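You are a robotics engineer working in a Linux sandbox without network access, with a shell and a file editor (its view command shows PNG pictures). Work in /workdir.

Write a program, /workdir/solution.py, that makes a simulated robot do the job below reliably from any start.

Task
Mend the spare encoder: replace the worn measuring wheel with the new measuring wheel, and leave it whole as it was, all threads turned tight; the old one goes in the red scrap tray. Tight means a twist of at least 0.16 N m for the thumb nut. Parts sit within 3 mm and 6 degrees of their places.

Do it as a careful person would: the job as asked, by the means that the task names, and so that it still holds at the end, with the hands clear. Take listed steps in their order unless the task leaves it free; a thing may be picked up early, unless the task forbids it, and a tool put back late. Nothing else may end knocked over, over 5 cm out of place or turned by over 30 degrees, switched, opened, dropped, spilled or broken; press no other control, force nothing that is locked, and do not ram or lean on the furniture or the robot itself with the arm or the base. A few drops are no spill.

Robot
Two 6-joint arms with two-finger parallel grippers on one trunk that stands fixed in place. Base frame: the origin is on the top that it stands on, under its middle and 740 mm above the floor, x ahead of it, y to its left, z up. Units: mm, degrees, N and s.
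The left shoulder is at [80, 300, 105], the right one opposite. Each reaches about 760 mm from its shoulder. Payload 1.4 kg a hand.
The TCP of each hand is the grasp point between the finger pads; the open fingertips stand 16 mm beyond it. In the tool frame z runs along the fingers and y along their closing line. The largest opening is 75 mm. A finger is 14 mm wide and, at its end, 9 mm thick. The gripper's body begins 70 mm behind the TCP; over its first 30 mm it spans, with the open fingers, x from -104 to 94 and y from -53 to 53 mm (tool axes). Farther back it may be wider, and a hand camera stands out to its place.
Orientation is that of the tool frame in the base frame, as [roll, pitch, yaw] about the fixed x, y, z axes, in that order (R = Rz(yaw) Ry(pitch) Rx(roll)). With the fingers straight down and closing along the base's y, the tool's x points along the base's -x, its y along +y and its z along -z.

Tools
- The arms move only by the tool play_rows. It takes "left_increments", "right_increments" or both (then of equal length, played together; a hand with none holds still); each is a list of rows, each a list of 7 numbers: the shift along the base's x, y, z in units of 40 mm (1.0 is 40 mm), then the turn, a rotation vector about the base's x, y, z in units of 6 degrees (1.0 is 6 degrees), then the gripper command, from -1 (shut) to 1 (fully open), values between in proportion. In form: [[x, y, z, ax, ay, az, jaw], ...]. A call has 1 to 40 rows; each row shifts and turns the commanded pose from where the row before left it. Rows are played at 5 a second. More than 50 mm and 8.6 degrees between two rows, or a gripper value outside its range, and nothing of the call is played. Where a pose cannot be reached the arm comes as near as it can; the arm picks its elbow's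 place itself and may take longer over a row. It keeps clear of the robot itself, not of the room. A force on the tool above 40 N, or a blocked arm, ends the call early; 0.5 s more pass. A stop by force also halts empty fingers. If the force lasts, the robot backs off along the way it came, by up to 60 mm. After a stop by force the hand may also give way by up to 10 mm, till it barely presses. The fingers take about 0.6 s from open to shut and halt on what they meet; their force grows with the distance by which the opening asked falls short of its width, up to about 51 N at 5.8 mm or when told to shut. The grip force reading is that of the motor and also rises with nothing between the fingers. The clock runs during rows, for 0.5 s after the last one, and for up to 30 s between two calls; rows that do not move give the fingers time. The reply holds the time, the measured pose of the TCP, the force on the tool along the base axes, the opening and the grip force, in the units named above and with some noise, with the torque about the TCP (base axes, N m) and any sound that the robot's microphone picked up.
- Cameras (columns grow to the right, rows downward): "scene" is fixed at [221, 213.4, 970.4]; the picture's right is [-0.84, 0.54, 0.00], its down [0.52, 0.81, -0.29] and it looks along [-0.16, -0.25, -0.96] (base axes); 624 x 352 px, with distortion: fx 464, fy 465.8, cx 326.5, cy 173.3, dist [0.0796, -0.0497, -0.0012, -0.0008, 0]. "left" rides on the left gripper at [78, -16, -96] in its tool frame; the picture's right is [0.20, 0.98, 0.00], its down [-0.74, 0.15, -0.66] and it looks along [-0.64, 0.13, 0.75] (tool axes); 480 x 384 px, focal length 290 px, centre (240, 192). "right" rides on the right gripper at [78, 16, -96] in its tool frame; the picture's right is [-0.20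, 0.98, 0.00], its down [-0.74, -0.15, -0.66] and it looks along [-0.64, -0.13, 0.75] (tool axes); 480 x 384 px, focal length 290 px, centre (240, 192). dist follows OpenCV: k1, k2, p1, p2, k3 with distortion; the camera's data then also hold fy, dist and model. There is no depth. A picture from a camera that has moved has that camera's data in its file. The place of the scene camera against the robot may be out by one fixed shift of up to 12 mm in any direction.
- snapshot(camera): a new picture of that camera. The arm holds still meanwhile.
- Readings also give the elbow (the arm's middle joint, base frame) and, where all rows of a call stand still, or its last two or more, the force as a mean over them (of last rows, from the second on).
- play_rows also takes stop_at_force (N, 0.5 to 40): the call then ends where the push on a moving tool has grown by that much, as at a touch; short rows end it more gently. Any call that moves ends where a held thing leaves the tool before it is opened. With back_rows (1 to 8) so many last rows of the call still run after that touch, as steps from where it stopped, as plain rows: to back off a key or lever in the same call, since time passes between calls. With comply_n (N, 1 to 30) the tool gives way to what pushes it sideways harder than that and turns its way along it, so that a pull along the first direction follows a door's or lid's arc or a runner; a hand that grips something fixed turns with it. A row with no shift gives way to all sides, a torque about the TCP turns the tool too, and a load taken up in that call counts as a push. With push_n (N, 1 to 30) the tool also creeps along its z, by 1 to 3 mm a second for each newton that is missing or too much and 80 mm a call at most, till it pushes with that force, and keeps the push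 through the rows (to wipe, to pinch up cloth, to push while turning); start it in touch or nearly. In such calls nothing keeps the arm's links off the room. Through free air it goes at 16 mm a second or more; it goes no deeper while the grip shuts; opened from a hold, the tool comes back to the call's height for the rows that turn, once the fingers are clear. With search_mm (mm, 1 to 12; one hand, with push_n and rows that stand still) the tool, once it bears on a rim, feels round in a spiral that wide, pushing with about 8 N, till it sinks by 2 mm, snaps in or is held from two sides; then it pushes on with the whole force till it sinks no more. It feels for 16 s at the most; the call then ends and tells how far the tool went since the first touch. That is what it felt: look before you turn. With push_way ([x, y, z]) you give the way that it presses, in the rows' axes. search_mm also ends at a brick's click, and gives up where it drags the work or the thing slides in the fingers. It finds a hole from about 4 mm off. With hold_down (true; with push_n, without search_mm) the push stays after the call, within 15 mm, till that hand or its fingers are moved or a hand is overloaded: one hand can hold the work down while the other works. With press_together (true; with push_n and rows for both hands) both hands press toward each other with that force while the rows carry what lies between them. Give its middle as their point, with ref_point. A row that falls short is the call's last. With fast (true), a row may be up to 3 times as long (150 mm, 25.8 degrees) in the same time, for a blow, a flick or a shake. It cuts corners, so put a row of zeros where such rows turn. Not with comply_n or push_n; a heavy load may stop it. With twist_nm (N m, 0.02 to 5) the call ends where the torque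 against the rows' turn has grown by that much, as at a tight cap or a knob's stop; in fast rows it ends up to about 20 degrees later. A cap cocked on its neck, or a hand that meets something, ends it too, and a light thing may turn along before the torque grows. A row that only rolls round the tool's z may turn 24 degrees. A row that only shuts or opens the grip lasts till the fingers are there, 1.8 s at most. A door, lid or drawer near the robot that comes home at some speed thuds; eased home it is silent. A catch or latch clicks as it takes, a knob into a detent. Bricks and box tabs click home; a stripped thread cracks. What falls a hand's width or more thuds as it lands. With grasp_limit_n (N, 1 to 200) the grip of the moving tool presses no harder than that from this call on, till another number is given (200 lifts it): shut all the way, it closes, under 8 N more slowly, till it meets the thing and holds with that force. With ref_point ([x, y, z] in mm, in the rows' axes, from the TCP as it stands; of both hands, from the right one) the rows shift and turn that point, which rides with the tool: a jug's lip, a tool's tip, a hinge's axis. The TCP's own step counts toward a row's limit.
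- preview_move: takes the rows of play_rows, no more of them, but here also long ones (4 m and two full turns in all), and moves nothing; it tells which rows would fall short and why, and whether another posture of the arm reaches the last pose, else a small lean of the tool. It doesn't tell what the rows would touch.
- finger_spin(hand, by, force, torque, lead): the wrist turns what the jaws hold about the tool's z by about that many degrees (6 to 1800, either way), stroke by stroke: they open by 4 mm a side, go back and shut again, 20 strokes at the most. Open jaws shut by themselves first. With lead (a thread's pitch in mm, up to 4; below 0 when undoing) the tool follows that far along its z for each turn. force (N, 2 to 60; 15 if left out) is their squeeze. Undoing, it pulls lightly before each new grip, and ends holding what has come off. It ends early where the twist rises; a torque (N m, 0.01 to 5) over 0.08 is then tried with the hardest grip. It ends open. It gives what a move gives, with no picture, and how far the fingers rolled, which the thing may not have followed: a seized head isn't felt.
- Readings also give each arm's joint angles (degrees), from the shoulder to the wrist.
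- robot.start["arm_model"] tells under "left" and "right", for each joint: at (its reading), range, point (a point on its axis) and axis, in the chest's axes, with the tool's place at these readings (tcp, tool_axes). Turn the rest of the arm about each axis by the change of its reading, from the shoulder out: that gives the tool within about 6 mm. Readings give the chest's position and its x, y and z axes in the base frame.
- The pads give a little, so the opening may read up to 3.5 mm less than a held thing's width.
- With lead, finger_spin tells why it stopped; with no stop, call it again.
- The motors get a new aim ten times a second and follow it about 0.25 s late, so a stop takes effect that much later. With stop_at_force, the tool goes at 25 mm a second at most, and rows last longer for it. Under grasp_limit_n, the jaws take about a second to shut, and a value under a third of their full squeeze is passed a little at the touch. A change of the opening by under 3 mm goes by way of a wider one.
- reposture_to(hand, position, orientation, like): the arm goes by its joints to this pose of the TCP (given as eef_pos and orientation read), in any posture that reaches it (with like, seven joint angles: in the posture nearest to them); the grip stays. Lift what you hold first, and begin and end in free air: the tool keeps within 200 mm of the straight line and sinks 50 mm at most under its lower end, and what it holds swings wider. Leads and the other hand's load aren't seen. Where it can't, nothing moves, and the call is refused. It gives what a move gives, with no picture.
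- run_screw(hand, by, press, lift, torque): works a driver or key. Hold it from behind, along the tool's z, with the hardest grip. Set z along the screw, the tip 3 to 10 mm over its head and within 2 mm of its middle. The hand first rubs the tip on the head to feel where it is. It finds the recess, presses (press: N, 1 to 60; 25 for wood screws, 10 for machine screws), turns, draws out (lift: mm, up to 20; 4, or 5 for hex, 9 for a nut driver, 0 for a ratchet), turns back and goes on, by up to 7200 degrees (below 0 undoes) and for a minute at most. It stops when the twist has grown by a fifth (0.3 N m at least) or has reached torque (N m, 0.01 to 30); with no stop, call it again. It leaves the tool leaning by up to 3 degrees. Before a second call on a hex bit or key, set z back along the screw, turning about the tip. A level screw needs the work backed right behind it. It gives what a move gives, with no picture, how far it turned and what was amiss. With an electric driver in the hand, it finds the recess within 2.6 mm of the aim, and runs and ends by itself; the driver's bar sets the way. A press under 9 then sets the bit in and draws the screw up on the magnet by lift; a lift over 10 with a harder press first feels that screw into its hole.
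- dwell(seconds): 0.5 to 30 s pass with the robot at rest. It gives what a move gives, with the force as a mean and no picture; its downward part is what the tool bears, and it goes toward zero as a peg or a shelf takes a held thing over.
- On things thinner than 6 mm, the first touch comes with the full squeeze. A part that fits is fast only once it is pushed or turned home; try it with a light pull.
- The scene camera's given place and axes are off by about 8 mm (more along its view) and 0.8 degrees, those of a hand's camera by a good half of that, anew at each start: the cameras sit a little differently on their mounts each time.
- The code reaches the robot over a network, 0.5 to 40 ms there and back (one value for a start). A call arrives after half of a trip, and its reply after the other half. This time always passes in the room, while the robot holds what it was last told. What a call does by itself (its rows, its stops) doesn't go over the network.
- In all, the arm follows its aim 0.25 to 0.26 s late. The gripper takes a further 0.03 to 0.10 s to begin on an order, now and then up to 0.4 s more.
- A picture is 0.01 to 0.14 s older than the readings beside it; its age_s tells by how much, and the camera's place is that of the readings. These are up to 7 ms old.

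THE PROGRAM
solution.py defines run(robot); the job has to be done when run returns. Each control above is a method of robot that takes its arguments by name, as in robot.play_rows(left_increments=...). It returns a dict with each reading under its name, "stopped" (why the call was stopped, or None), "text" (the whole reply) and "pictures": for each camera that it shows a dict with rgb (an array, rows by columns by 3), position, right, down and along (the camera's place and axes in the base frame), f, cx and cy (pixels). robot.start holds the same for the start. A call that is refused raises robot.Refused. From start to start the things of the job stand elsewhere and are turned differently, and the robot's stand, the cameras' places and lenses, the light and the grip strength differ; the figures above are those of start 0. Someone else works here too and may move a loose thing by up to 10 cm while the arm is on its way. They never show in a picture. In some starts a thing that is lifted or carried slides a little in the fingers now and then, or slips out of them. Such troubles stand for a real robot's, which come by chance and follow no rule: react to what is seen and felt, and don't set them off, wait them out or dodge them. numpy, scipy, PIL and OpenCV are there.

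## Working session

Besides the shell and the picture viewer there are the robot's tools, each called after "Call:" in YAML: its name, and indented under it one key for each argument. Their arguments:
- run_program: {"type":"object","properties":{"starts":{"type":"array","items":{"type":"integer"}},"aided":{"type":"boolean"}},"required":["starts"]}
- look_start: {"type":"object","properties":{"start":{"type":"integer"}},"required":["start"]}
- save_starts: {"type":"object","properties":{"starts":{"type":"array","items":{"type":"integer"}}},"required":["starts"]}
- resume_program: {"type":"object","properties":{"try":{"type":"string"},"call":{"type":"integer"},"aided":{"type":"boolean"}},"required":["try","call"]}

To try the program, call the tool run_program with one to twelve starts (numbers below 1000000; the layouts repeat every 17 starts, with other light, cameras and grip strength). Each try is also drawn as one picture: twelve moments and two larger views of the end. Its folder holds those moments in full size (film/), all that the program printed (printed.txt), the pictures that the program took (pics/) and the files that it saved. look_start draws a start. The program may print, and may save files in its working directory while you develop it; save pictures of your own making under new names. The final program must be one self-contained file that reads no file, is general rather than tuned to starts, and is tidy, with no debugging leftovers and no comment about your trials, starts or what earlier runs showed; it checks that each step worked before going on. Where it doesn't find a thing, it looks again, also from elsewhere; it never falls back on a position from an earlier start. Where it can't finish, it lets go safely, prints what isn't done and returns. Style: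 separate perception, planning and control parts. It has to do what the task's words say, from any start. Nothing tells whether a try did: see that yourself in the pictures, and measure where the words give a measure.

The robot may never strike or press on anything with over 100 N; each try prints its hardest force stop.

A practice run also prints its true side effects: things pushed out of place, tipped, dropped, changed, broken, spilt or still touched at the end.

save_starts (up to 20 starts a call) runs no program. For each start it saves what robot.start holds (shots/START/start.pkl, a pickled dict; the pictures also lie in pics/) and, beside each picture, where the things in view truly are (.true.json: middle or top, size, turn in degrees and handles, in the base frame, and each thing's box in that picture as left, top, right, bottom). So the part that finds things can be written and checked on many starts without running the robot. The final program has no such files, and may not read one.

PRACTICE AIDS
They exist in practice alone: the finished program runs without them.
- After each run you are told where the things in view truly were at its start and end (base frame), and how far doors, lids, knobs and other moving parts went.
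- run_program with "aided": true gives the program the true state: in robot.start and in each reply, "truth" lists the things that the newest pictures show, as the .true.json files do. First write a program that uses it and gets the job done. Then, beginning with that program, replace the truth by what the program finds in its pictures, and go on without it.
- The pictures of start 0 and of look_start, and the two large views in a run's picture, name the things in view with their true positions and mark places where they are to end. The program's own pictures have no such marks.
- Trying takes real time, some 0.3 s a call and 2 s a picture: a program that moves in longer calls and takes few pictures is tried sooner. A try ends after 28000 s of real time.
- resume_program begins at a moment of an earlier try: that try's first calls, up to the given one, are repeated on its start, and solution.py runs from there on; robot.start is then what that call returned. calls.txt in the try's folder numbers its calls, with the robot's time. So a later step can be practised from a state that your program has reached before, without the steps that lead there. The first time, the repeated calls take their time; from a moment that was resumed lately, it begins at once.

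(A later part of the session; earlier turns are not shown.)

```bash
cd /workdir && cat src/z_job.py; cat dev/tail.py
```

```text
# =====================================================================================
# The job
# =====================================================================================

TRIES = 8
STROKE, MOST_STROKES = 120.0, 32
SNUG_TWIST, FINAL_TWIST = 0.15, 0.4     # both beyond what the joints' friction shows
OTHER_LEANS = (-10.0, 22.0)             # for places near an arm's foot, far from it, or beside something tall


class Job:
    def __init__(self, robot):
        self.robot = robot
        self.hands = [Hand(robot, "left"), Hand(robot, "right")]
        self.hand = self.fitter = self.hands[0]     # the one at work, and the one that takes the encoder apart
        self.layout = Layout({hand.side: hand.foot for hand in self.hands})
        self.slant = 0.0                            # a step that is begun anew comes from another side

    # ----- moving

    def hands_for(self, place, wanted=None):
        """The hands, the better placed one first; the one that is wanted has a head start."""
        return sorted(self.hands, key=lambda hand: length(place - hand.foot) - 220 * (hand is wanted))

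    def route(self, target, *onward):
        """A way to the target that the arm can follow, and on through the other poses, or None."""
        hand = self.hand
        ways = self.layout.routes(hand.side, hand.tool, target, hand.hang + hand.droop)
        return next((way for way in ways if hand.reaches(*way, *onward)), None)

    def go(self, target):
        way = self.route(target)
        hitch = self.hand.travel(way) if way else "no way found"
        if hitch:
            raise Retry(f"the {self.hand.side} arm did not get through ({hitch})")

    def go_to_rest(self):
        if length(place_of(self.hand.reading) - place_of(self.hand.rest)) > 40:
            self.go(self.hand.rest)

    def use(self, hand):
        """Put this hand to work, with the other one out of its way."""
        if hand is not self.hand:
            self.go_to_rest()
            self.hand = hand
        return hand

    def withdraw(self):
        """Rise clear of everything, letting go of whatever is fast."""
        hand = self.hand
        if hand.asked_opening == SHUT and hand.opening > 10 and not hand.load:
            hand.grip(hand.opening + 16)
        if not hand.rise(self.layout.safe_height(place_of(hand.tool), hand.hang), speed=40) and hand.load:
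            if hand.carried[2, 3] < STUD_TOP and self.layout.from_axis(place_of(hand.carried)) < 10:
                hand.move(hand.tool)
                hand.release()
                self.withdraw()

    def natural_heading(self):
        return bearing(self.layout.on_axis(0) - self.layout.foot(self.hand.side)) + self.slant

    def hover_over(self, part, place, height, flat=None):
        """Go to above a place; returns the tool's pose for holding the part there, or None if out of reach."""
        hand, layout = self.hand, self.layout
        leans = (part.grip_lean, *OTHER_LEANS)
        stances = [stance_for(part, lean) for lean in leans]
        if hand.load:
            stances = [stance_with(hand.hold), stances[0]]
        outward = direction(bearing(place - layout.foot(hand.side)))
        for grip in layout.approaches(hand.side, part, place, stances, flat)[:20]:
            above = raised(grip, height)
            if self.route(above, grip, nudged(grip, -6 * outward), nudged(grip, 6 * outward), raised(grip, -6)):
                print("hover", part.name, place, "heading", round(heading_of(grip) - bearing(outward)), "lean", round(tilt_of(grip @ pose(turn=(0, 180, 0)))), "gap", round(clearance(grip, opening_for(part), layout.obstacles(part, place))))  # DEBUG
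                self.go(above)
                return grip
        return None

    # ----- looking

    def scene_view(self):
        picture = Picture(self.robot.snapshot(camera="scene")["pictures"]["scene"])
        for hand in self.hands:
            for points in hand.outlines():
                picture.cover(carry(inverse(picture.stated_pose), points))
        return picture, picture.stated_pose

    def wide_views(self):
        """Pictures of the table with their cameras: from above, then from the hands turned to several sides."""
        self.go_to_rest()
        yield self.scene_view()
        for hand in [self.hand] if self.hand.load else self.hands:
            self.use(hand)
            for swing in (0, 40, 80, 120, -40):
                heading = -np.sign(hand.foot[1]) * swing
                lookout = tool_pose(self.layout.foot(hand.side) + 165 * direction(heading) + [0, 0, 135], heading)
                if self.route(lookout):
                    self.go(lookout)
                    yield hand.look(), hand.camera

    def spot(self, thing, picture, camera):
        """Where a picture shows a thing lying on the table, or None."""
        hand, layout = self.hand, self.layout
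        taken = [place for other, place in layout.places.items() if TRAY not in (thing, other) and other is not thing]
        taken += layout.ruled_out if thing is not TRAY else []

        def allowed(cells):
            return np.all([layout.off_robot(cells), layout.from_axis(cells) > 40,
                           *(np.linalg.norm(cells - place[:2], axis=-1) > 20 for place in taken)], axis=0)

        cover_solids(picture, camera, layout.encoder, encoder_solids(layout.stack))
        if hand.load:
            cover_solids(picture, camera, hand.carried, hand.load.solids)
        place = TopView(picture, camera, thing.height / 2).spot(thing.colour, thing.radius, allowed)
        print("spot", thing.name, place)  # DEBUG
        return place

    def search(self, thing, *views):
        """Find a thing on the table, in these views or else in further ones."""
        for picture, camera in chain(views, self.wide_views()):
            place = self.spot(thing, picture, camera)
            if place is not None:
                self.layout.places[thing] = place
                return
        self.layout.ruled_out.clear()
        raise Retry(f"the {thing.name} is nowhere to be seen")

    def locate(self, part):
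        """Find a part that is not where it was, on the spindle or on the table."""
        picture = self.visit_encoder(part)
        if part not in self.layout.places:
            self.search(part, (picture, self.hand.camera))

    def calibrate(self, hand):
        """Find how the camera sits on a hand, against other backgrounds if need be."""
        picture = Picture(self.robot.start["pictures"][hand.side])
        for turn in (25, -25, 50):
            fit = find_mount(picture, hand.side, hand.opening)
            print("mount", fit.share, difference(hand.mount, fit.pose))  # DEBUG
            if fit.share > 0.8:
                hand.mount = fit.pose
                return
            hand.move(nudged(hand.rest, turn=(0, 0, -np.sign(hand.foot[1]) * turn)))
            picture = hand.look(with_fingers=True)
        raise Trouble(f"the {hand.side} camera does not make out its own fingers")

    def survey(self):
        for hand in self.hands:
            self.calibrate(hand)
        for picture, camera in self.wide_views():
            view = TopView(picture, camera, PLATE_TOP)
            plate = view.plate()
            if plate is not None:
                break
        else:
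            raise Trouble("the encoder is nowhere to be seen")
        self.layout.settle_on(plate, view.room())
        print("encoder", place_of(plate))  # DEBUG
        self.fitter = min(self.hands, key=lambda hand: self.layout.from_axis(hand.foot))
        for thing in (TRAY, NEW_WHEEL):
            self.search(thing, (picture, camera))

    def sight_load(self, picture):
        """Measure how the part sits in the fingers."""
        hand, part = self.hand, self.hand.load
        fit = find_held(picture, hand.mount, part, hand.hold)
        print("held", part.name, round(fit.share, 2), fit.support, place_of(fit.pose), fit.pose[:2, 2] * 57.3)  # DEBUG
        if fit.share > 0.65:
            hand.hold = fit.pose
        if part.hex_bore:
            turned, contrast = find_bore(picture, hand.mount, hand.hold)
            print("bore in hand", round(difference(hand.hold, turned)[5], 1), round(contrast, 1))  # DEBUG
            if contrast > 14:
                hand.hold = turned
        cover_solids(picture, hand.mount, hand.hold, part.solids)

    def sight_encoder(self, missing=None, least_support=40):
        """Correct the hand's pose by a look at the encoder, and see whether a missing part is on its spindle."""
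        hand, layout = self.hand, self.layout
        picture = hand.look()
        if hand.load:
            self.sight_load(picture)
        stacks = [layout.stack] + ([[(missing, missing.seat)]] if missing and missing.hex_bore and not layout.stack else [])
        fit = best_of(find_encoder(picture, hand.camera, layout.encoder, stack) for stack in stacks)
        if fit.share < 0.7 or fit.support < least_support:
            print("bad fix", round(fit.share, 2), fit.support)  # DEBUG
            raise Retry("the encoder was not made out")
        hand.learn(layout.encoder @ inverse(fit.pose) @ hand.tool)
        layout.origin = hand.error[:3] * [1, 1, 0]
        print("fix", hand.error, round(fit.share, 2), fit.support)  # DEBUG
        if missing:
            height = find_on_spindle(picture, hand.camera, layout.encoder, missing)
            if height is not None:
                layout.places[missing] = layout.on_axis(height)
        return picture

    def visit_encoder(self, missing=None):
        """Look at the encoder from above, and once more if the hand proves to be far from there."""
        for least_support in (20, 40):
            self.go(tool_pose(self.layout.on_axis(160), self.natural_heading(), 12))
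            believed = self.hand.tool
            picture = self.sight_encoder(missing, least_support)
            if length(difference(believed, self.hand.tool)[:2]) < 15:
                break
        return picture

    def sight_on_table(self, part, expected, span):
        picture = self.hand.look()
        fit = find_part(picture, self.hand.camera, part, expected, (10, 10, 4, 1.5, 1.5), span)
        print("table", part.name, place_of(fit.pose), fit.pose[:2, 2] * 57.3, round(fit.share, 2), fit.support)  # DEBUG
        if fit.share < 0.6:
            self.layout.ruled_out.append(self.layout.places.pop(part))
            place = self.spot(part, picture, self.hand.camera)
            if place is not None:
                self.layout.places[part] = place
            raise Retry(f"the {part.name} is not where it was")
        self.layout.ruled_out.clear()
        self.layout.places[part] = place_of(fit.pose)
        return picture, fit.pose

    # ----- taking and putting

    def lower_round(self, part, grip):
        """Bring the open fingers down round a part."""
        hand = self.hand
        near_table = grip[2, 3] - FINGER_REACH < 5 and part.height < 15       # a flat part is gripped by feel
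        hand.lower(grip, grip[2, 3] - 3.5 * near_table, step=6)
        miss = difference(hand.tool, grip)
        print("miss", miss, round(hand.surplus, 1))  # DEBUG
        hand.ease_off()
        if length(miss[:2]) > 4 or miss[2] < -4:
            raise Retry(f"the fingers did not get down to the {part.name}")

    def take_from_table(self, part, wanted):
        layout, place = self.layout, self.layout.places[part]
        for hand in self.hands_for(place, wanted):
            self.use(hand).asked_opening = opening_for(part)
            grip = self.hover_over(part, place, 50)
            if grip is not None:
                break
        else:
            layout.ruled_out.append(layout.places.pop(part))
            raise Retry(f"what looks like the {part.name} lies out of reach")
        picture, found = self.sight_on_table(part, pose(place), 50)
        flat = bearing(find_bore(picture, hand.camera, found)[0][:3, 0]) if part.hex_bore else None
        better = self.hover_over(part, place_of(found), 40, flat)
        grip = nudged(grip, place_of(found) - place) if better is None else better
        hand.lower(grip, grip[2, 3] + 17, step=12)
        _, closer = self.sight_on_table(part, found, 14)
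        grip = nudged(grip, place_of(closer) - place_of(found))
        self.lower_round(part, grip)
        hand.grasp(part, pose(layout.places.pop(part), (0, 0, heading_of(hand.tool) + 90)))
        hand.rise(grip[2, 3] + 20)
        self.sight_load(hand.look())

    def reach_for_seated(self, part, heading):
        hand, layout = self.hand, self.layout
        hand.asked_opening = opening_for(part)
        self.visit_encoder()
        grip = tool_at(layout.places[part], heading, stance_for(part, part.grip_lean))
        hand.move(raised(grip, layout.safe_height(place_of(grip), FINGER_REACH) - grip[2, 3]))
        hand.lower(grip, grip[2, 3] + 18, step=12)
        self.sight_encoder()
        self.lower_round(part, grip)
        return grip

    def lift_off(self, part):
        hand, layout = self.hand, self.layout
        self.reach_for_seated(part, square_heading(self.natural_heading(), layout.shaft_flat))
        hand.grasp(part, pose(layout.places.pop(part), (0, 0, layout.shaft_flat)))
        self.lift_clear()

    def lift_clear(self):
        hand = self.hand
        if not hand.rise(STUD_TOP + 6 + hand.hang, speed=30):
            raise Retry(f"the {hand.load.name} does not come off the spindle")

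    def take(self, part, hand):
        """Get a part into this hand, in the grip that suits the work on the encoder."""
        if self.layout.on_spindle(part):
            self.use(hand)
            return self.unscrew() if part is NUT else self.lift_off(part)
        for _ in range(3):
            self.take_from_table(part, hand)
            if self.hand is hand and self.grip_is_true():
                return None
            self.lay_aside(hand)
        raise Retry(f"the {part.name} does not sit well in the fingers")

    def grip_is_true(self):
        hand = self.hand
        askew = difference(stance_for(hand.load, hand.load.grip_lean), stance_with(hand.hold))
        return length(askew[3:]) < 10 and length(askew[:3]) < 7

    def set_down(self, grip):
        hand, part = self.hand, self.hand.load
        hand.lower(grip, grip[2, 3] + 20, step=15)
        if not hand.lower(grip, grip[2, 3] - 15, step=5):
            raise Retry(f"nothing bears the {part.name}")
        print("set down", place_of(hand.carried))  # DEBUG
        self.layout.places[part] = place_of(hand.carried) * [1, 1, 0]
        hand.ease_off()
        hand.release()
        hand.rise(hand.height + 30)

    def lay_aside(self, next_hand):
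        """Lay what is held on the table, where that hand can take it."""
        hand = self.hand
        grip = self.hover_over(hand.load, self.layout.parking_place(hand.side, next_hand.side), 30)
        if grip is None:
            raise Retry(f"there is no way to lay the {hand.load.name} down")
        self.set_down(grip)

    def put_in_tray(self):
        hand, part, layout = self.hand, self.hand.load, self.layout
        for _ in range(5):
            expected = layout.places[TRAY]
            grip = self.hover_over(part, expected + [0, 0, TRAY.floor], 85)
            if grip is None:
                raise Retry("the tray is out of this arm's reach")
            picture = hand.look()
            self.sight_load(picture)
            self.search(TRAY, (picture, hand.camera))
            if length(layout.places[TRAY] - expected) < 12 and length((place_of(hand.tool) - expected)[:2]) < 40:
                self.set_down(nudged(grip, layout.places[TRAY] - expected))
                picture, _ = self.sight_on_table(part, pose(layout.places[part] + [0, 0, TRAY.floor]), 30)
                return self.search(TRAY, (picture, hand.camera))
        raise Retry("the tray's place stays uncertain")

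    # ----- work on the spindle

    def pose_on_axis(self, height, heading):
        """The tool's pose, near this heading, that holds the load upright on the encoder's axis."""
        hand = self.hand
        angle = heading - heading_of(hand.tool) + bearing(hand.carried[:3, 0])
        if hand.load.hex_bore:
            angle += wrapped(self.layout.shaft_flat - angle, 60)
        return pose(self.layout.on_axis(height), (0, 0, angle)) @ inverse(hand.hold)

    def bring_over_stud(self, heading):
        """Line the load up just above the stud; returns the tool's pose there."""
        hand = self.hand
        self.go(self.pose_on_axis(STUD_TOP + 12 + hand.droop, heading))
        for look in range(2):
            self.sight_encoder()
            if not self.grip_is_true():
                raise Retry(f"the {hand.load.name} has slid in the fingers")
            line = self.pose_on_axis(STUD_TOP + 5, heading_of(hand.tool))
            hand.lower(line, line[2, 3], step=4)
        print("miss", difference(hand.tool, line))  # DEBUG
        hand.settle(line, 1.2, 1.5)
        return line

    def slide_on(self):
        hand, part = self.hand, self.hand.load
        line, gaps = self.bring_over_stud(self.natural_heading()), []
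        for _ in range(8):
            hand.lower(line, part.seat + hand.hang - 6, gain=0.5)
            gaps.append(hand.carried[2, 3] - part.seat)
            print("gap", round(gaps[-1], 1), difference(hand.tool, line))  # DEBUG
            stalled = sum(gap < gaps[-1] + 1 for gap in gaps[:-1])
            if stalled > 2 or self.layout.from_axis(place_of(hand.carried)) > 7:
                break
            if gaps[-1] < (4.5 if stalled else 1.5):
                return self.let_go_on_spindle(part)
            if stalled == 2 and part.hex_bore and hand.carried[2, 3] < SHAFT_TOP + 4:
                hand.roll_till_it_sinks()
                line = nudged(line, turn=(0, 0, heading_of(hand.tool) - heading_of(line)), pivot=self.layout.on_axis(0))
            else:
                hand.wiggle(3, 5, 1.5)
        raise Retry(f"the {part.name} does not go down the spindle")

    def let_go_on_spindle(self, part):
        if self.hand.load:
            self.hand.release()
        self.withdraw()
        self.layout.places.pop(part, None)
        self.visit_encoder(part)
        if not self.layout.seated(part):
            raise Retry(f"the {part.name} does not sit in its place")

    def unscrew(self):
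        hand = self.hand
        grip = self.reach_for_seated(NUT, self.natural_heading() - STROKE / 2)
        hand.grip(SHUT)
        lead = difference(grip, hand.aim)
        del self.layout.places[NUT]
        for _ in range(MOST_STROKES):
            hand.move(*hand.turning(STROKE))
            if hand.comes_up():
                hand.load, hand.hold = NUT, inverse(stance_for(NUT, NUT.grip_lean))
                return self.lift_clear()
            grip = raised(grip, PITCH * STROKE / 360)
            lead = hand.regrip(grip, lead, opening_for(NUT))
        raise Retry("the thumb nut does not come off")

    def start_thread(self, heading):
        """Press the nut on the stud and turn it until a light pull no longer lifts it."""
        hand = self.hand
        for _ in range(4):
            line = self.bring_over_stud(heading)
            hand.lower(line, NUT.seat + hand.hang, step=3, gain=0.4)
            print("nut at", place_of(hand.carried) - self.layout.on_axis(0))  # DEBUG
            hand.move(*hand.turning(-STROKE))
            print("nut at", place_of(hand.carried) - self.layout.on_axis(0))  # DEBUG
            hand.relax()
            if not hand.comes_up():
                hand.load = None
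                return
            self.lift_clear()
        raise Retry("the thumb nut does not take the thread")

    def screw_on(self):
        hand, heading = self.hand, self.natural_heading() + STROKE / 2
        self.start_thread(heading)
        grip = tool_at(self.layout.on_axis(THREAD_START), heading, stance_for(NUT, NUT.grip_lean))
        lead = np.zeros(6)
        for stroke in range(MOST_STROKES):
            lead = hand.regrip(grip, lead, opening_for(NUT))
            if hand.move(*hand.turning(-STROKE), twist_nm=SNUG_TWIST):
                hand.regrip(nudged(grip, turn=(0, 0, -40)), lead, opening_for(NUT))
                before = heading_of(hand.tool)  # DEBUG
                hitch = hand.move(*hand.turning(-70, 2), twist_nm=FINAL_TWIST)
                print("final", stroke, hitch, before - heading_of(hand.tool))  # DEBUG
                if hitch and "torque" in hitch:
                    return self.let_go_on_spindle(NUT)
            grip = raised(grip, -min(PITCH * STROKE / 360, grip[2, 3] - NUT.seat - NUT.grip_height - PAD_MIDDLE))
        raise Retry("the thumb nut does not come tight")

    # ----- the steps, each of which can begin from wherever its part is

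    def take_off(self, part):
        if self.layout.from_axis(self.layout.places[part]) < 80:
            self.take(part, self.fitter)
            self.lay_aside(self.fitter)

    def scrap(self, part):
        if not self.layout.in_tray(part):
            self.take(part, self.hands_for(self.layout.places[TRAY])[0])
            self.put_in_tray()
        if not self.layout.in_tray(part):
            raise Retry(f"the {part.name} is not in the tray")

    def fit(self, part):
        if not self.layout.seated(part):
            self.take(part, self.fitter)
            self.slide_on()

    def fasten(self, part):
        self.take(part, self.fitter)
        self.screw_on()

    def free_hand(self):
        self.withdraw()
        if self.hand.load:
            self.lay_aside(self.fitter)

    def persist(self, step, part):
        for attempt in range(TRIES):
            self.slant = (0, 15, -15)[attempt % 3]
            try:
                if attempt:
                    self.free_hand()
                if part not in self.layout.places:
                    self.locate(part)
                return step(part)
            except Retry as reason:
                print(f"Setback: {reason}.")
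        raise Trouble(f"it failed {TRIES} times")

    def clear_off(self):
        """Leave the hands empty and away from the work, as far as that can be done."""
        for action in (self.free_hand, self.go_to_rest):
            try:
                action()
            except (Retry, Trouble, self.robot.Refused) as reason:
                print(f"The {self.hand.side} hand could not be cleared: {reason}.")


def run(robot):
    job = Job(robot)
    steps = [("take off", job.take_off, NUT), ("take off", job.take_off, WASHER), ("scrap", job.scrap, WORN_WHEEL),
             ("fit", job.fit, NEW_WHEEL), ("refit", job.fit, WASHER), ("tighten", job.fasten, NUT)]
    try:
        job.survey()
        while steps:
            job.persist(*steps[0][1:])
            steps.pop(0)
    except (Retry, Trouble, robot.Refused) as reason:
        print(f"Stopped: {reason}.  Not done:", "; ".join(f"{verb} the {part.name}" for verb, _, part in steps))
    job.clear_off()
    if not steps:
        print("Done: the new wheel is on, the thumb nut is tight and the worn wheel is in the tray.")


# ---------------- development only ----------------
import pickle as _pickle, time as _time
np.set_printoptions(precision=1, suppress=True, linewidth=170)
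class _Rec:
    def __init__(s, robot):
        s.r = robot; s.start = robot.start; s.log = [('start', {}, robot.start)]; s.Refused = robot.Refused; s.out = open('trace.txt', 'w')
    def __getattr__(s, n):
        f = getattr(s.r, n)
        def g(**k):
            import sys
            o = f(**k); s.log.append((n, k, o)); names = []; fr = sys._getframe(1)
            while fr and fr.f_code.co_name != 'run': names.append(fr.f_code.co_name); fr = fr.f_back
            line = f"{len(s.log)-1} {'<'.join(x for x in names if x not in ('play', 'move', '_job'))[:48]} "
            if 'left_eef_pos' in o:
                h = 'right' if 'right_increments' in k or k.get('hand') == 'right' else 'left'
                rows = k.get(h + '_increments'); d = np.sum(rows, 0)[:6] * [40, 40, 40, 6, 6, 6] if rows else ''
                line += f"t{o['t']} {h[0]} d{d} p{o[h+'_eef_pos']} o{o[h+'_orientation']} F{o[h+'_wrist_force']} Mz{o[h+'_moment'][2]} w{o[h+'_grip_width']} g{o[h+'_grasp_force']} "
                line += ' | '.join(l for l in o['text'].split('\n') if not l.startswith(('left_', 'right_', 'chest', 't:', 'left joints', 'right joints')))
            elif n == 'snapshot':
                t = o.get('truth') or []; t = t['things'] if isinstance(t, dict) else t
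                line += k['camera'] + ' ' + '; '.join(f"{x['name'][:5]} {[int(v) for v in x['centre']]} y{x['yaw']:.0f} t{x['tilt']}" for x in t if 'centre' in x and 'tray' not in x['name'])
            else: line += o['text'][:200]
            print(line, file=s.out, flush=True)
            return o
        return g
_job = run
def run(robot):
    import builtins
    rec = _Rec(robot); t0 = _time.time(); plain = builtins.print
    def both(*a, **k):
        if 'file' in k or str(a[0])[0].isupper(): plain(*a, **k)
        if 'file' not in k: plain('##', *a, file=rec.out, flush=True)
    globals()['print'] = both
    try: _job(rec)
    finally:
        _pickle.dump(rec.log, open('log.pkl', 'wb')); print('real time', round(_time.time() - t0))
```

```bash
cd /workdir && cat dev/drops.py dev/t33.py dev/t35.py dev/load.py dev/at.py dev/kin.py; ls dev runs
```

```text
def _job(robot):
    import random
    job = Job(robot); job.survey(); lay = job.layout; data = []
    random.seed(int(1000 * lay.encoder[0, 3]))
    def truth(o, part):
        key = {'thumb nut': 'thumb', 'washer': 'clamp', 'worn wheel': 'worn', 'new wheel': 'new'}[part.name]
        t = [x for x in o['truth'] if x['name'].startswith(key)]
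        return t[0] if t else None
    try:
        for k, part in enumerate((NEW_WHEEL, NUT, WASHER, WORN_WHEEL)):
            try:
                job.take(part, job.fitter); hand = job.hand
                mode = random.choice((0, 1, 1, 2))
                where = lay.on_axis(0) + ([150, 120, 0], [110, 60, 0], [120, 0, 0], [170, -10, 0])[k]
                h = bearing(where - lay.foot(hand.side))
                if mode == 0:
                    where = lay.on_axis(0) + random.uniform(45, 80) * direction(random.uniform(-70, 70))
                    job.go(tool_pose(where + [0, 0, 150], bearing(where - lay.foot(hand.side)), 12))
                else:
                    job.go(tool_pose(where + [0, 0, 130], h, 12))
                    hand.move(tool_pose(where + [0, 0, 150], h, random.uniform(60, 95) if mode == 1 else random.uniform(25, 60)))
                hand.load = None; hand.grip(opening_for(part)); robot.dwell(seconds=3)
                hand.move(tool_pose(place_of(hand.tool) * [1, 1, 0] + [0, 0, 160], heading_of(hand.tool), 12))
                job.visit_encoder()
                job.go_to_rest()
                o = robot.snapshot(camera='scene'); t = truth(o, part)
                print('Dropped', part.name, mode, t and (t['centre'], t['tilt']))
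                sp, sc = job.scene_view()
                data.append(dict(kind='scene', part=part.name, data=o['pictures']['scene'], covered=sp.covered, truth=t, all=o['truth'], encoder=lay.encoder, origin=lay.origin))
                if not t or t['centre'][2] < -20: continue
                c = np.array(t['centre']) + lay.on_axis(0) - [130, 30, 0]
                for turn in (0, 45, -45):
                    h = bearing(c - lay.foot(hand.side)) + turn
                    view = tool_pose(c + [0, 0, 62], h, 8)
                    view[2, 3] = max(view[2, 3], lay.safe_height(c, 16) - 25)
                    if clearance(view, 75, lay.obstacles(part, c)) > 8 and job.route(view):
                        job.go(view); o = robot.snapshot(camera=hand.side)
                        data.append(dict(kind='hand', part=part.name, data=o['pictures'][hand.side], camera=hand.camera, mount=hand.mount, opening=hand.opening,
                                         truth=truth(o, part) or t, encoder=lay.encoder, stack=[(p.name, z) for p, z in lay.stack]))
                lay.places[part] = c * [1, 1, 0]
            except Retry as r:
                print('Setback', r); job.hand.load = None
    finally:
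        _pickle.dump(data, open('drops.pkl', 'wb'))
exec(open('/workdir/dev/load.py').read())
PARTS={p.name:p for p in (NUT,WASHER,WORN_WHEEL,NEW_WHEEL)}
def samples(kind='hand',pat='runs/021_*'):
    out=[]
    for f in sorted(glob.glob(pat+'/drops.pkl')):
        for d in pickle.load(open(f,'rb')):
            if d['kind']==kind and d['truth']:
                d['run']=f.split('/')[1][-3:]; d['c']=np.array(d['truth']['centre'])+place_of(d['encoder'])-[130,30,0]; out.append(d)
    return out
if __name__=='__main__':
  S=samples(); print(len(S)); tiles=[]; seen=set()
  for d in S:
    if d['truth']['tilt']==0 or (d['part']=='washer' and d['truth']['tilt']==180): continue
    key=(d['run'],d['part']); 
    if sum(k==key for k,_ in seen)>=2: continue
    seen.add((key,len(seen)))
    pic=Picture(d['data']); px=pic.project(carry(inverse(d['camera']),d['c']))
    t=draw(pic,d['camera'],[],box=(px[0],px[1],75 if 'wheel' in d['part'] else 55),S=220,gamma=0.8); cv2.putText(t,f"{d['run']} {d['truth']['tilt']}",(2,12),0,0.45,(0,255,0)); tiles.append((d['part'],t))
  save([t for _,t in sorted(tiles,key=lambda x:x[0])],7)
__name__='x'; exec(open('/workdir/dev/t33.py').read())
import time,itertools
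S=samples(); rng=np.random.default_rng(0)
for (run,name),g in itertools.groupby(S,key=lambda d:(d['run'],d['part'])):
    if not any(a in name for a in sys.argv[1:]): continue
    g=list(g); part=PARTS[name]; views=[]
    for d in g[::-1][:2]:
        pic=Picture(d['data']); cover_fingers(pic,d['mount'],d['opening']); cam=d['camera']
        cover_solids(pic,cam,d['encoder'],encoder_solids([(PARTS[n],z) for n,z in d['stack']])); views.append((pic,cam))
    if len(g)==3:
        d=g[0]; pic=Picture(d['data']); cover_fingers(pic,d['mount'],d['opening']); views[1]=(pic,d['camera'])
    print('==',run,name,d['truth']['tilt'],d['c'])
    t0=time.time(); f=find_lying(views,part,d['c']*[1,1,0]+np.r_[rng.normal(0,6,2),0])
import glob,sys,types,pickle
src=''.join(open(f).read() for f in sorted(glob.glob('/workdir/src/[a-y]_*.py')))
exec(compile(src,'all','exec'))
np.set_printoptions(precision=2,suppress=True,linewidth=170)
def shots(path):
    L=pickle.load(open(path,'rb')); out=[]; last=None
    for n,k,o in L:
        if 'left_eef_pos' in o: last=o
        if n=='snapshot': out.append((k['camera'],last,o['pictures'][k['camera']],o.get('truth')))
    return L[0][2],out
def reading(r,h):
    m=pose(r[h+'_eef_pos']); m[:3,:3]=Rotation.from_euler('xyz',r[h+'_orientation'],degrees=True).as_matrix(); return m
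def draw(pic,cam,items,box=None,k=2.5,S=None,gamma=0.7):
    """items: [(model,pose)]"""
    im=(255*(pic.rgb/255)**gamma).astype(np.uint8)
    cx,cy,h=box or (240,192,240); S=S or int(2*h*k); k=S/(2*h); o=np.array([cx-h,cy-h])
    im=cv2.warpAffine(im,np.array([[k,0,-o[0]*k],[0,k,-o[1]*k]]),(S,S),flags=cv2.INTER_CUBIC)
    for (m,p),col in zip(items,[(0,255,0),(255,0,255),(0,255,255)]):
        for e,px,n in visible_edges(pic,m,inverse(cam)@p):
            for q in px: cv2.circle(im,tuple(((q-o)*k*8).round().astype(int)),6,col,-1,cv2.LINE_AA,3)
    return im
def save(tiles,cols,path='/workdir/dev/v.png'):
    while len(tiles)%cols: tiles.append(tiles[0]*0)
    cv2.imwrite(path,np.vstack([np.hstack(tiles[i:i+cols]) for i in range(0,len(tiles),cols)])[:,:,::-1])
"""at.py run idx idx ... : montage of the snapshots with these log indices"""
import sys,pickle,numpy as np,cv2
L=pickle.load(open(f'/workdir/runs/{sys.argv[1]}/log.pkl','rb')); tiles=[]
for a in sys.argv[2:]:
    p=a.split(':'); i=int(p[0]); n,k,o=L[i]; im=o['pictures'][k['camera']]['rgb']
    if len(p)>1:
        cx,cy,h=map(int,p[1].split(',')); s=400/(2*h)
        im=cv2.warpAffine(np.ascontiguousarray(im),np.array([[s,0,-(cx-h)*s],[0,s,-(cy-h)*s]]),(400,400),flags=cv2.INTER_CUBIC)
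    t=np.zeros((400,480,3),np.uint8); 
    if im.shape[1]>480: im=cv2.resize(im,(480,int(480*im.shape[0]/im.shape[1])))
    t[:im.shape[0],:im.shape[1]]=im; cv2.putText(t,a,(3,14),0,0.5,(0,255,0)); tiles.append(t)
c=3 if len(tiles)>2 else len(tiles)
while len(tiles)%c: tiles.append(tiles[0]*0)
cv2.imwrite('/workdir/dev/v.png',np.vstack([np.hstack(tiles[i:i+c]) for i in range(0,len(tiles),c)])[:,:,::-1])
import numpy as np
from scipy.spatial.transform import Rotation as Rot
class Kin:
    def __init__(s,start,h):
        m=start['arm_model'][h]
        s.idx=[0,1,3,4,5,6]
        s.at=np.array(m['at'])[s.idx]; s.rng=np.array(m['range'])[s.idx]
        c=np.array(start['chest position'])
        s.pt=np.array(m['point'])[s.idx]+c; ax=np.array(m['axis'])[s.idx]; s.ax=ax/np.linalg.norm(ax,axis=1)[:,None]
        s.tcp=np.array(m['tcp'])+c; s.R=Rot.from_matrix(np.array(m['tool_axes']).T).as_matrix()
    def fk(s,q,full=False):
        R=np.eye(3); t=np.zeros(3); P=[];A=[]
        for i in range(6):
            P.append(R@s.pt[i]+t); A.append(R@s.ax[i])
            Ri=Rot.from_rotvec(s.ax[i]*np.radians(q[i]-s.at[i])).as_matrix()
            t=t+R@(s.pt[i]-Ri@s.pt[i]); R=R@Ri
        p=R@s.tcp+t; Rt=R@s.R
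        if full: return p,Rt,np.array(P),np.array(A)
        return p,Rt
    def jac(s,q):
        p,R,P,A=s.fk(q,True)
        return np.vstack([np.cross(A,p-P).T*np.pi/180,A.T])
    def ik(s,p,R,q0=None):
        q=np.array(s.at if q0 is None else q0,float)
        W=np.diag([1,1,1,3,3,3.])
        for _ in range(60):
            pc,Rc=s.fk(q)
            e=np.r_[p-pc,Rot.from_matrix(R@Rc.T).as_rotvec(degrees=True)]
            if np.abs(e).max()<1e-3: break
            J=W@s.jac(q); dq=np.linalg.solve(J.T@J+1e-3*np.eye(6),J.T@W@e)
            q+=dq*min(1,15/np.abs(dq).max())
        return q
def down(yaw,tilt=0):
    return (Rot.from_euler('z',yaw,degrees=True)*Rot.from_euler('y',tilt,degrees=True)*Rot.from_euler('xyz',[180,0,180],degrees=True)).as_matrix()
dev:
X0.pkl
X1.pkl
__pycache__
at.py
ba.py
ba2.py
ba3.py
build.sh
cams.pkl
drops.py
fing.pkl
fing.py
geo.py
kin.py
lib.py
load.py
m.py
m0.png
m1.png
m2.png
mont.py
t1.py
t10.py
t11.py
t12.py
t2.py
t20.py
t21.py
t22.py
t23.py
t24.py
t25.py
t3.py
t30.py
t31.py
t32.py
t33.py
t34.py
t35.py
t4.py
t5.py
t6.py
t7.py
t8.py
t9.py
tail.py
v.png
v1.png
v2.png
vis.py
washers.pkl
z.py

runs:
002_start0
003_start0
004_start0
005_start0
005_start3
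005_start7
007_start0
008_start0
009_start0
010_start0
011_start0
012_start0
013_start0
013_start3
014_start0
015_start0
015_start10
015_start12
015_start3
015_start6
015_start7
016_start6
017_start6
018_start100
018_start101
018_start104
018_start106
018_start107
018_start110
018_start111
018_start112
018_start113
018_start12
018_start6
018_start7
019_start101
019_start104
019_start110
019_start111
019_start113
019_start114
019_start115
019_start116
019_start117
019_start118
019_start119
019_start7
020_start114
021_start200
021_start201
021_start202
021_start203
021_start204
021_start205
021_start206
021_start207
021_start208
021_start209
021_start210
021_start211
```

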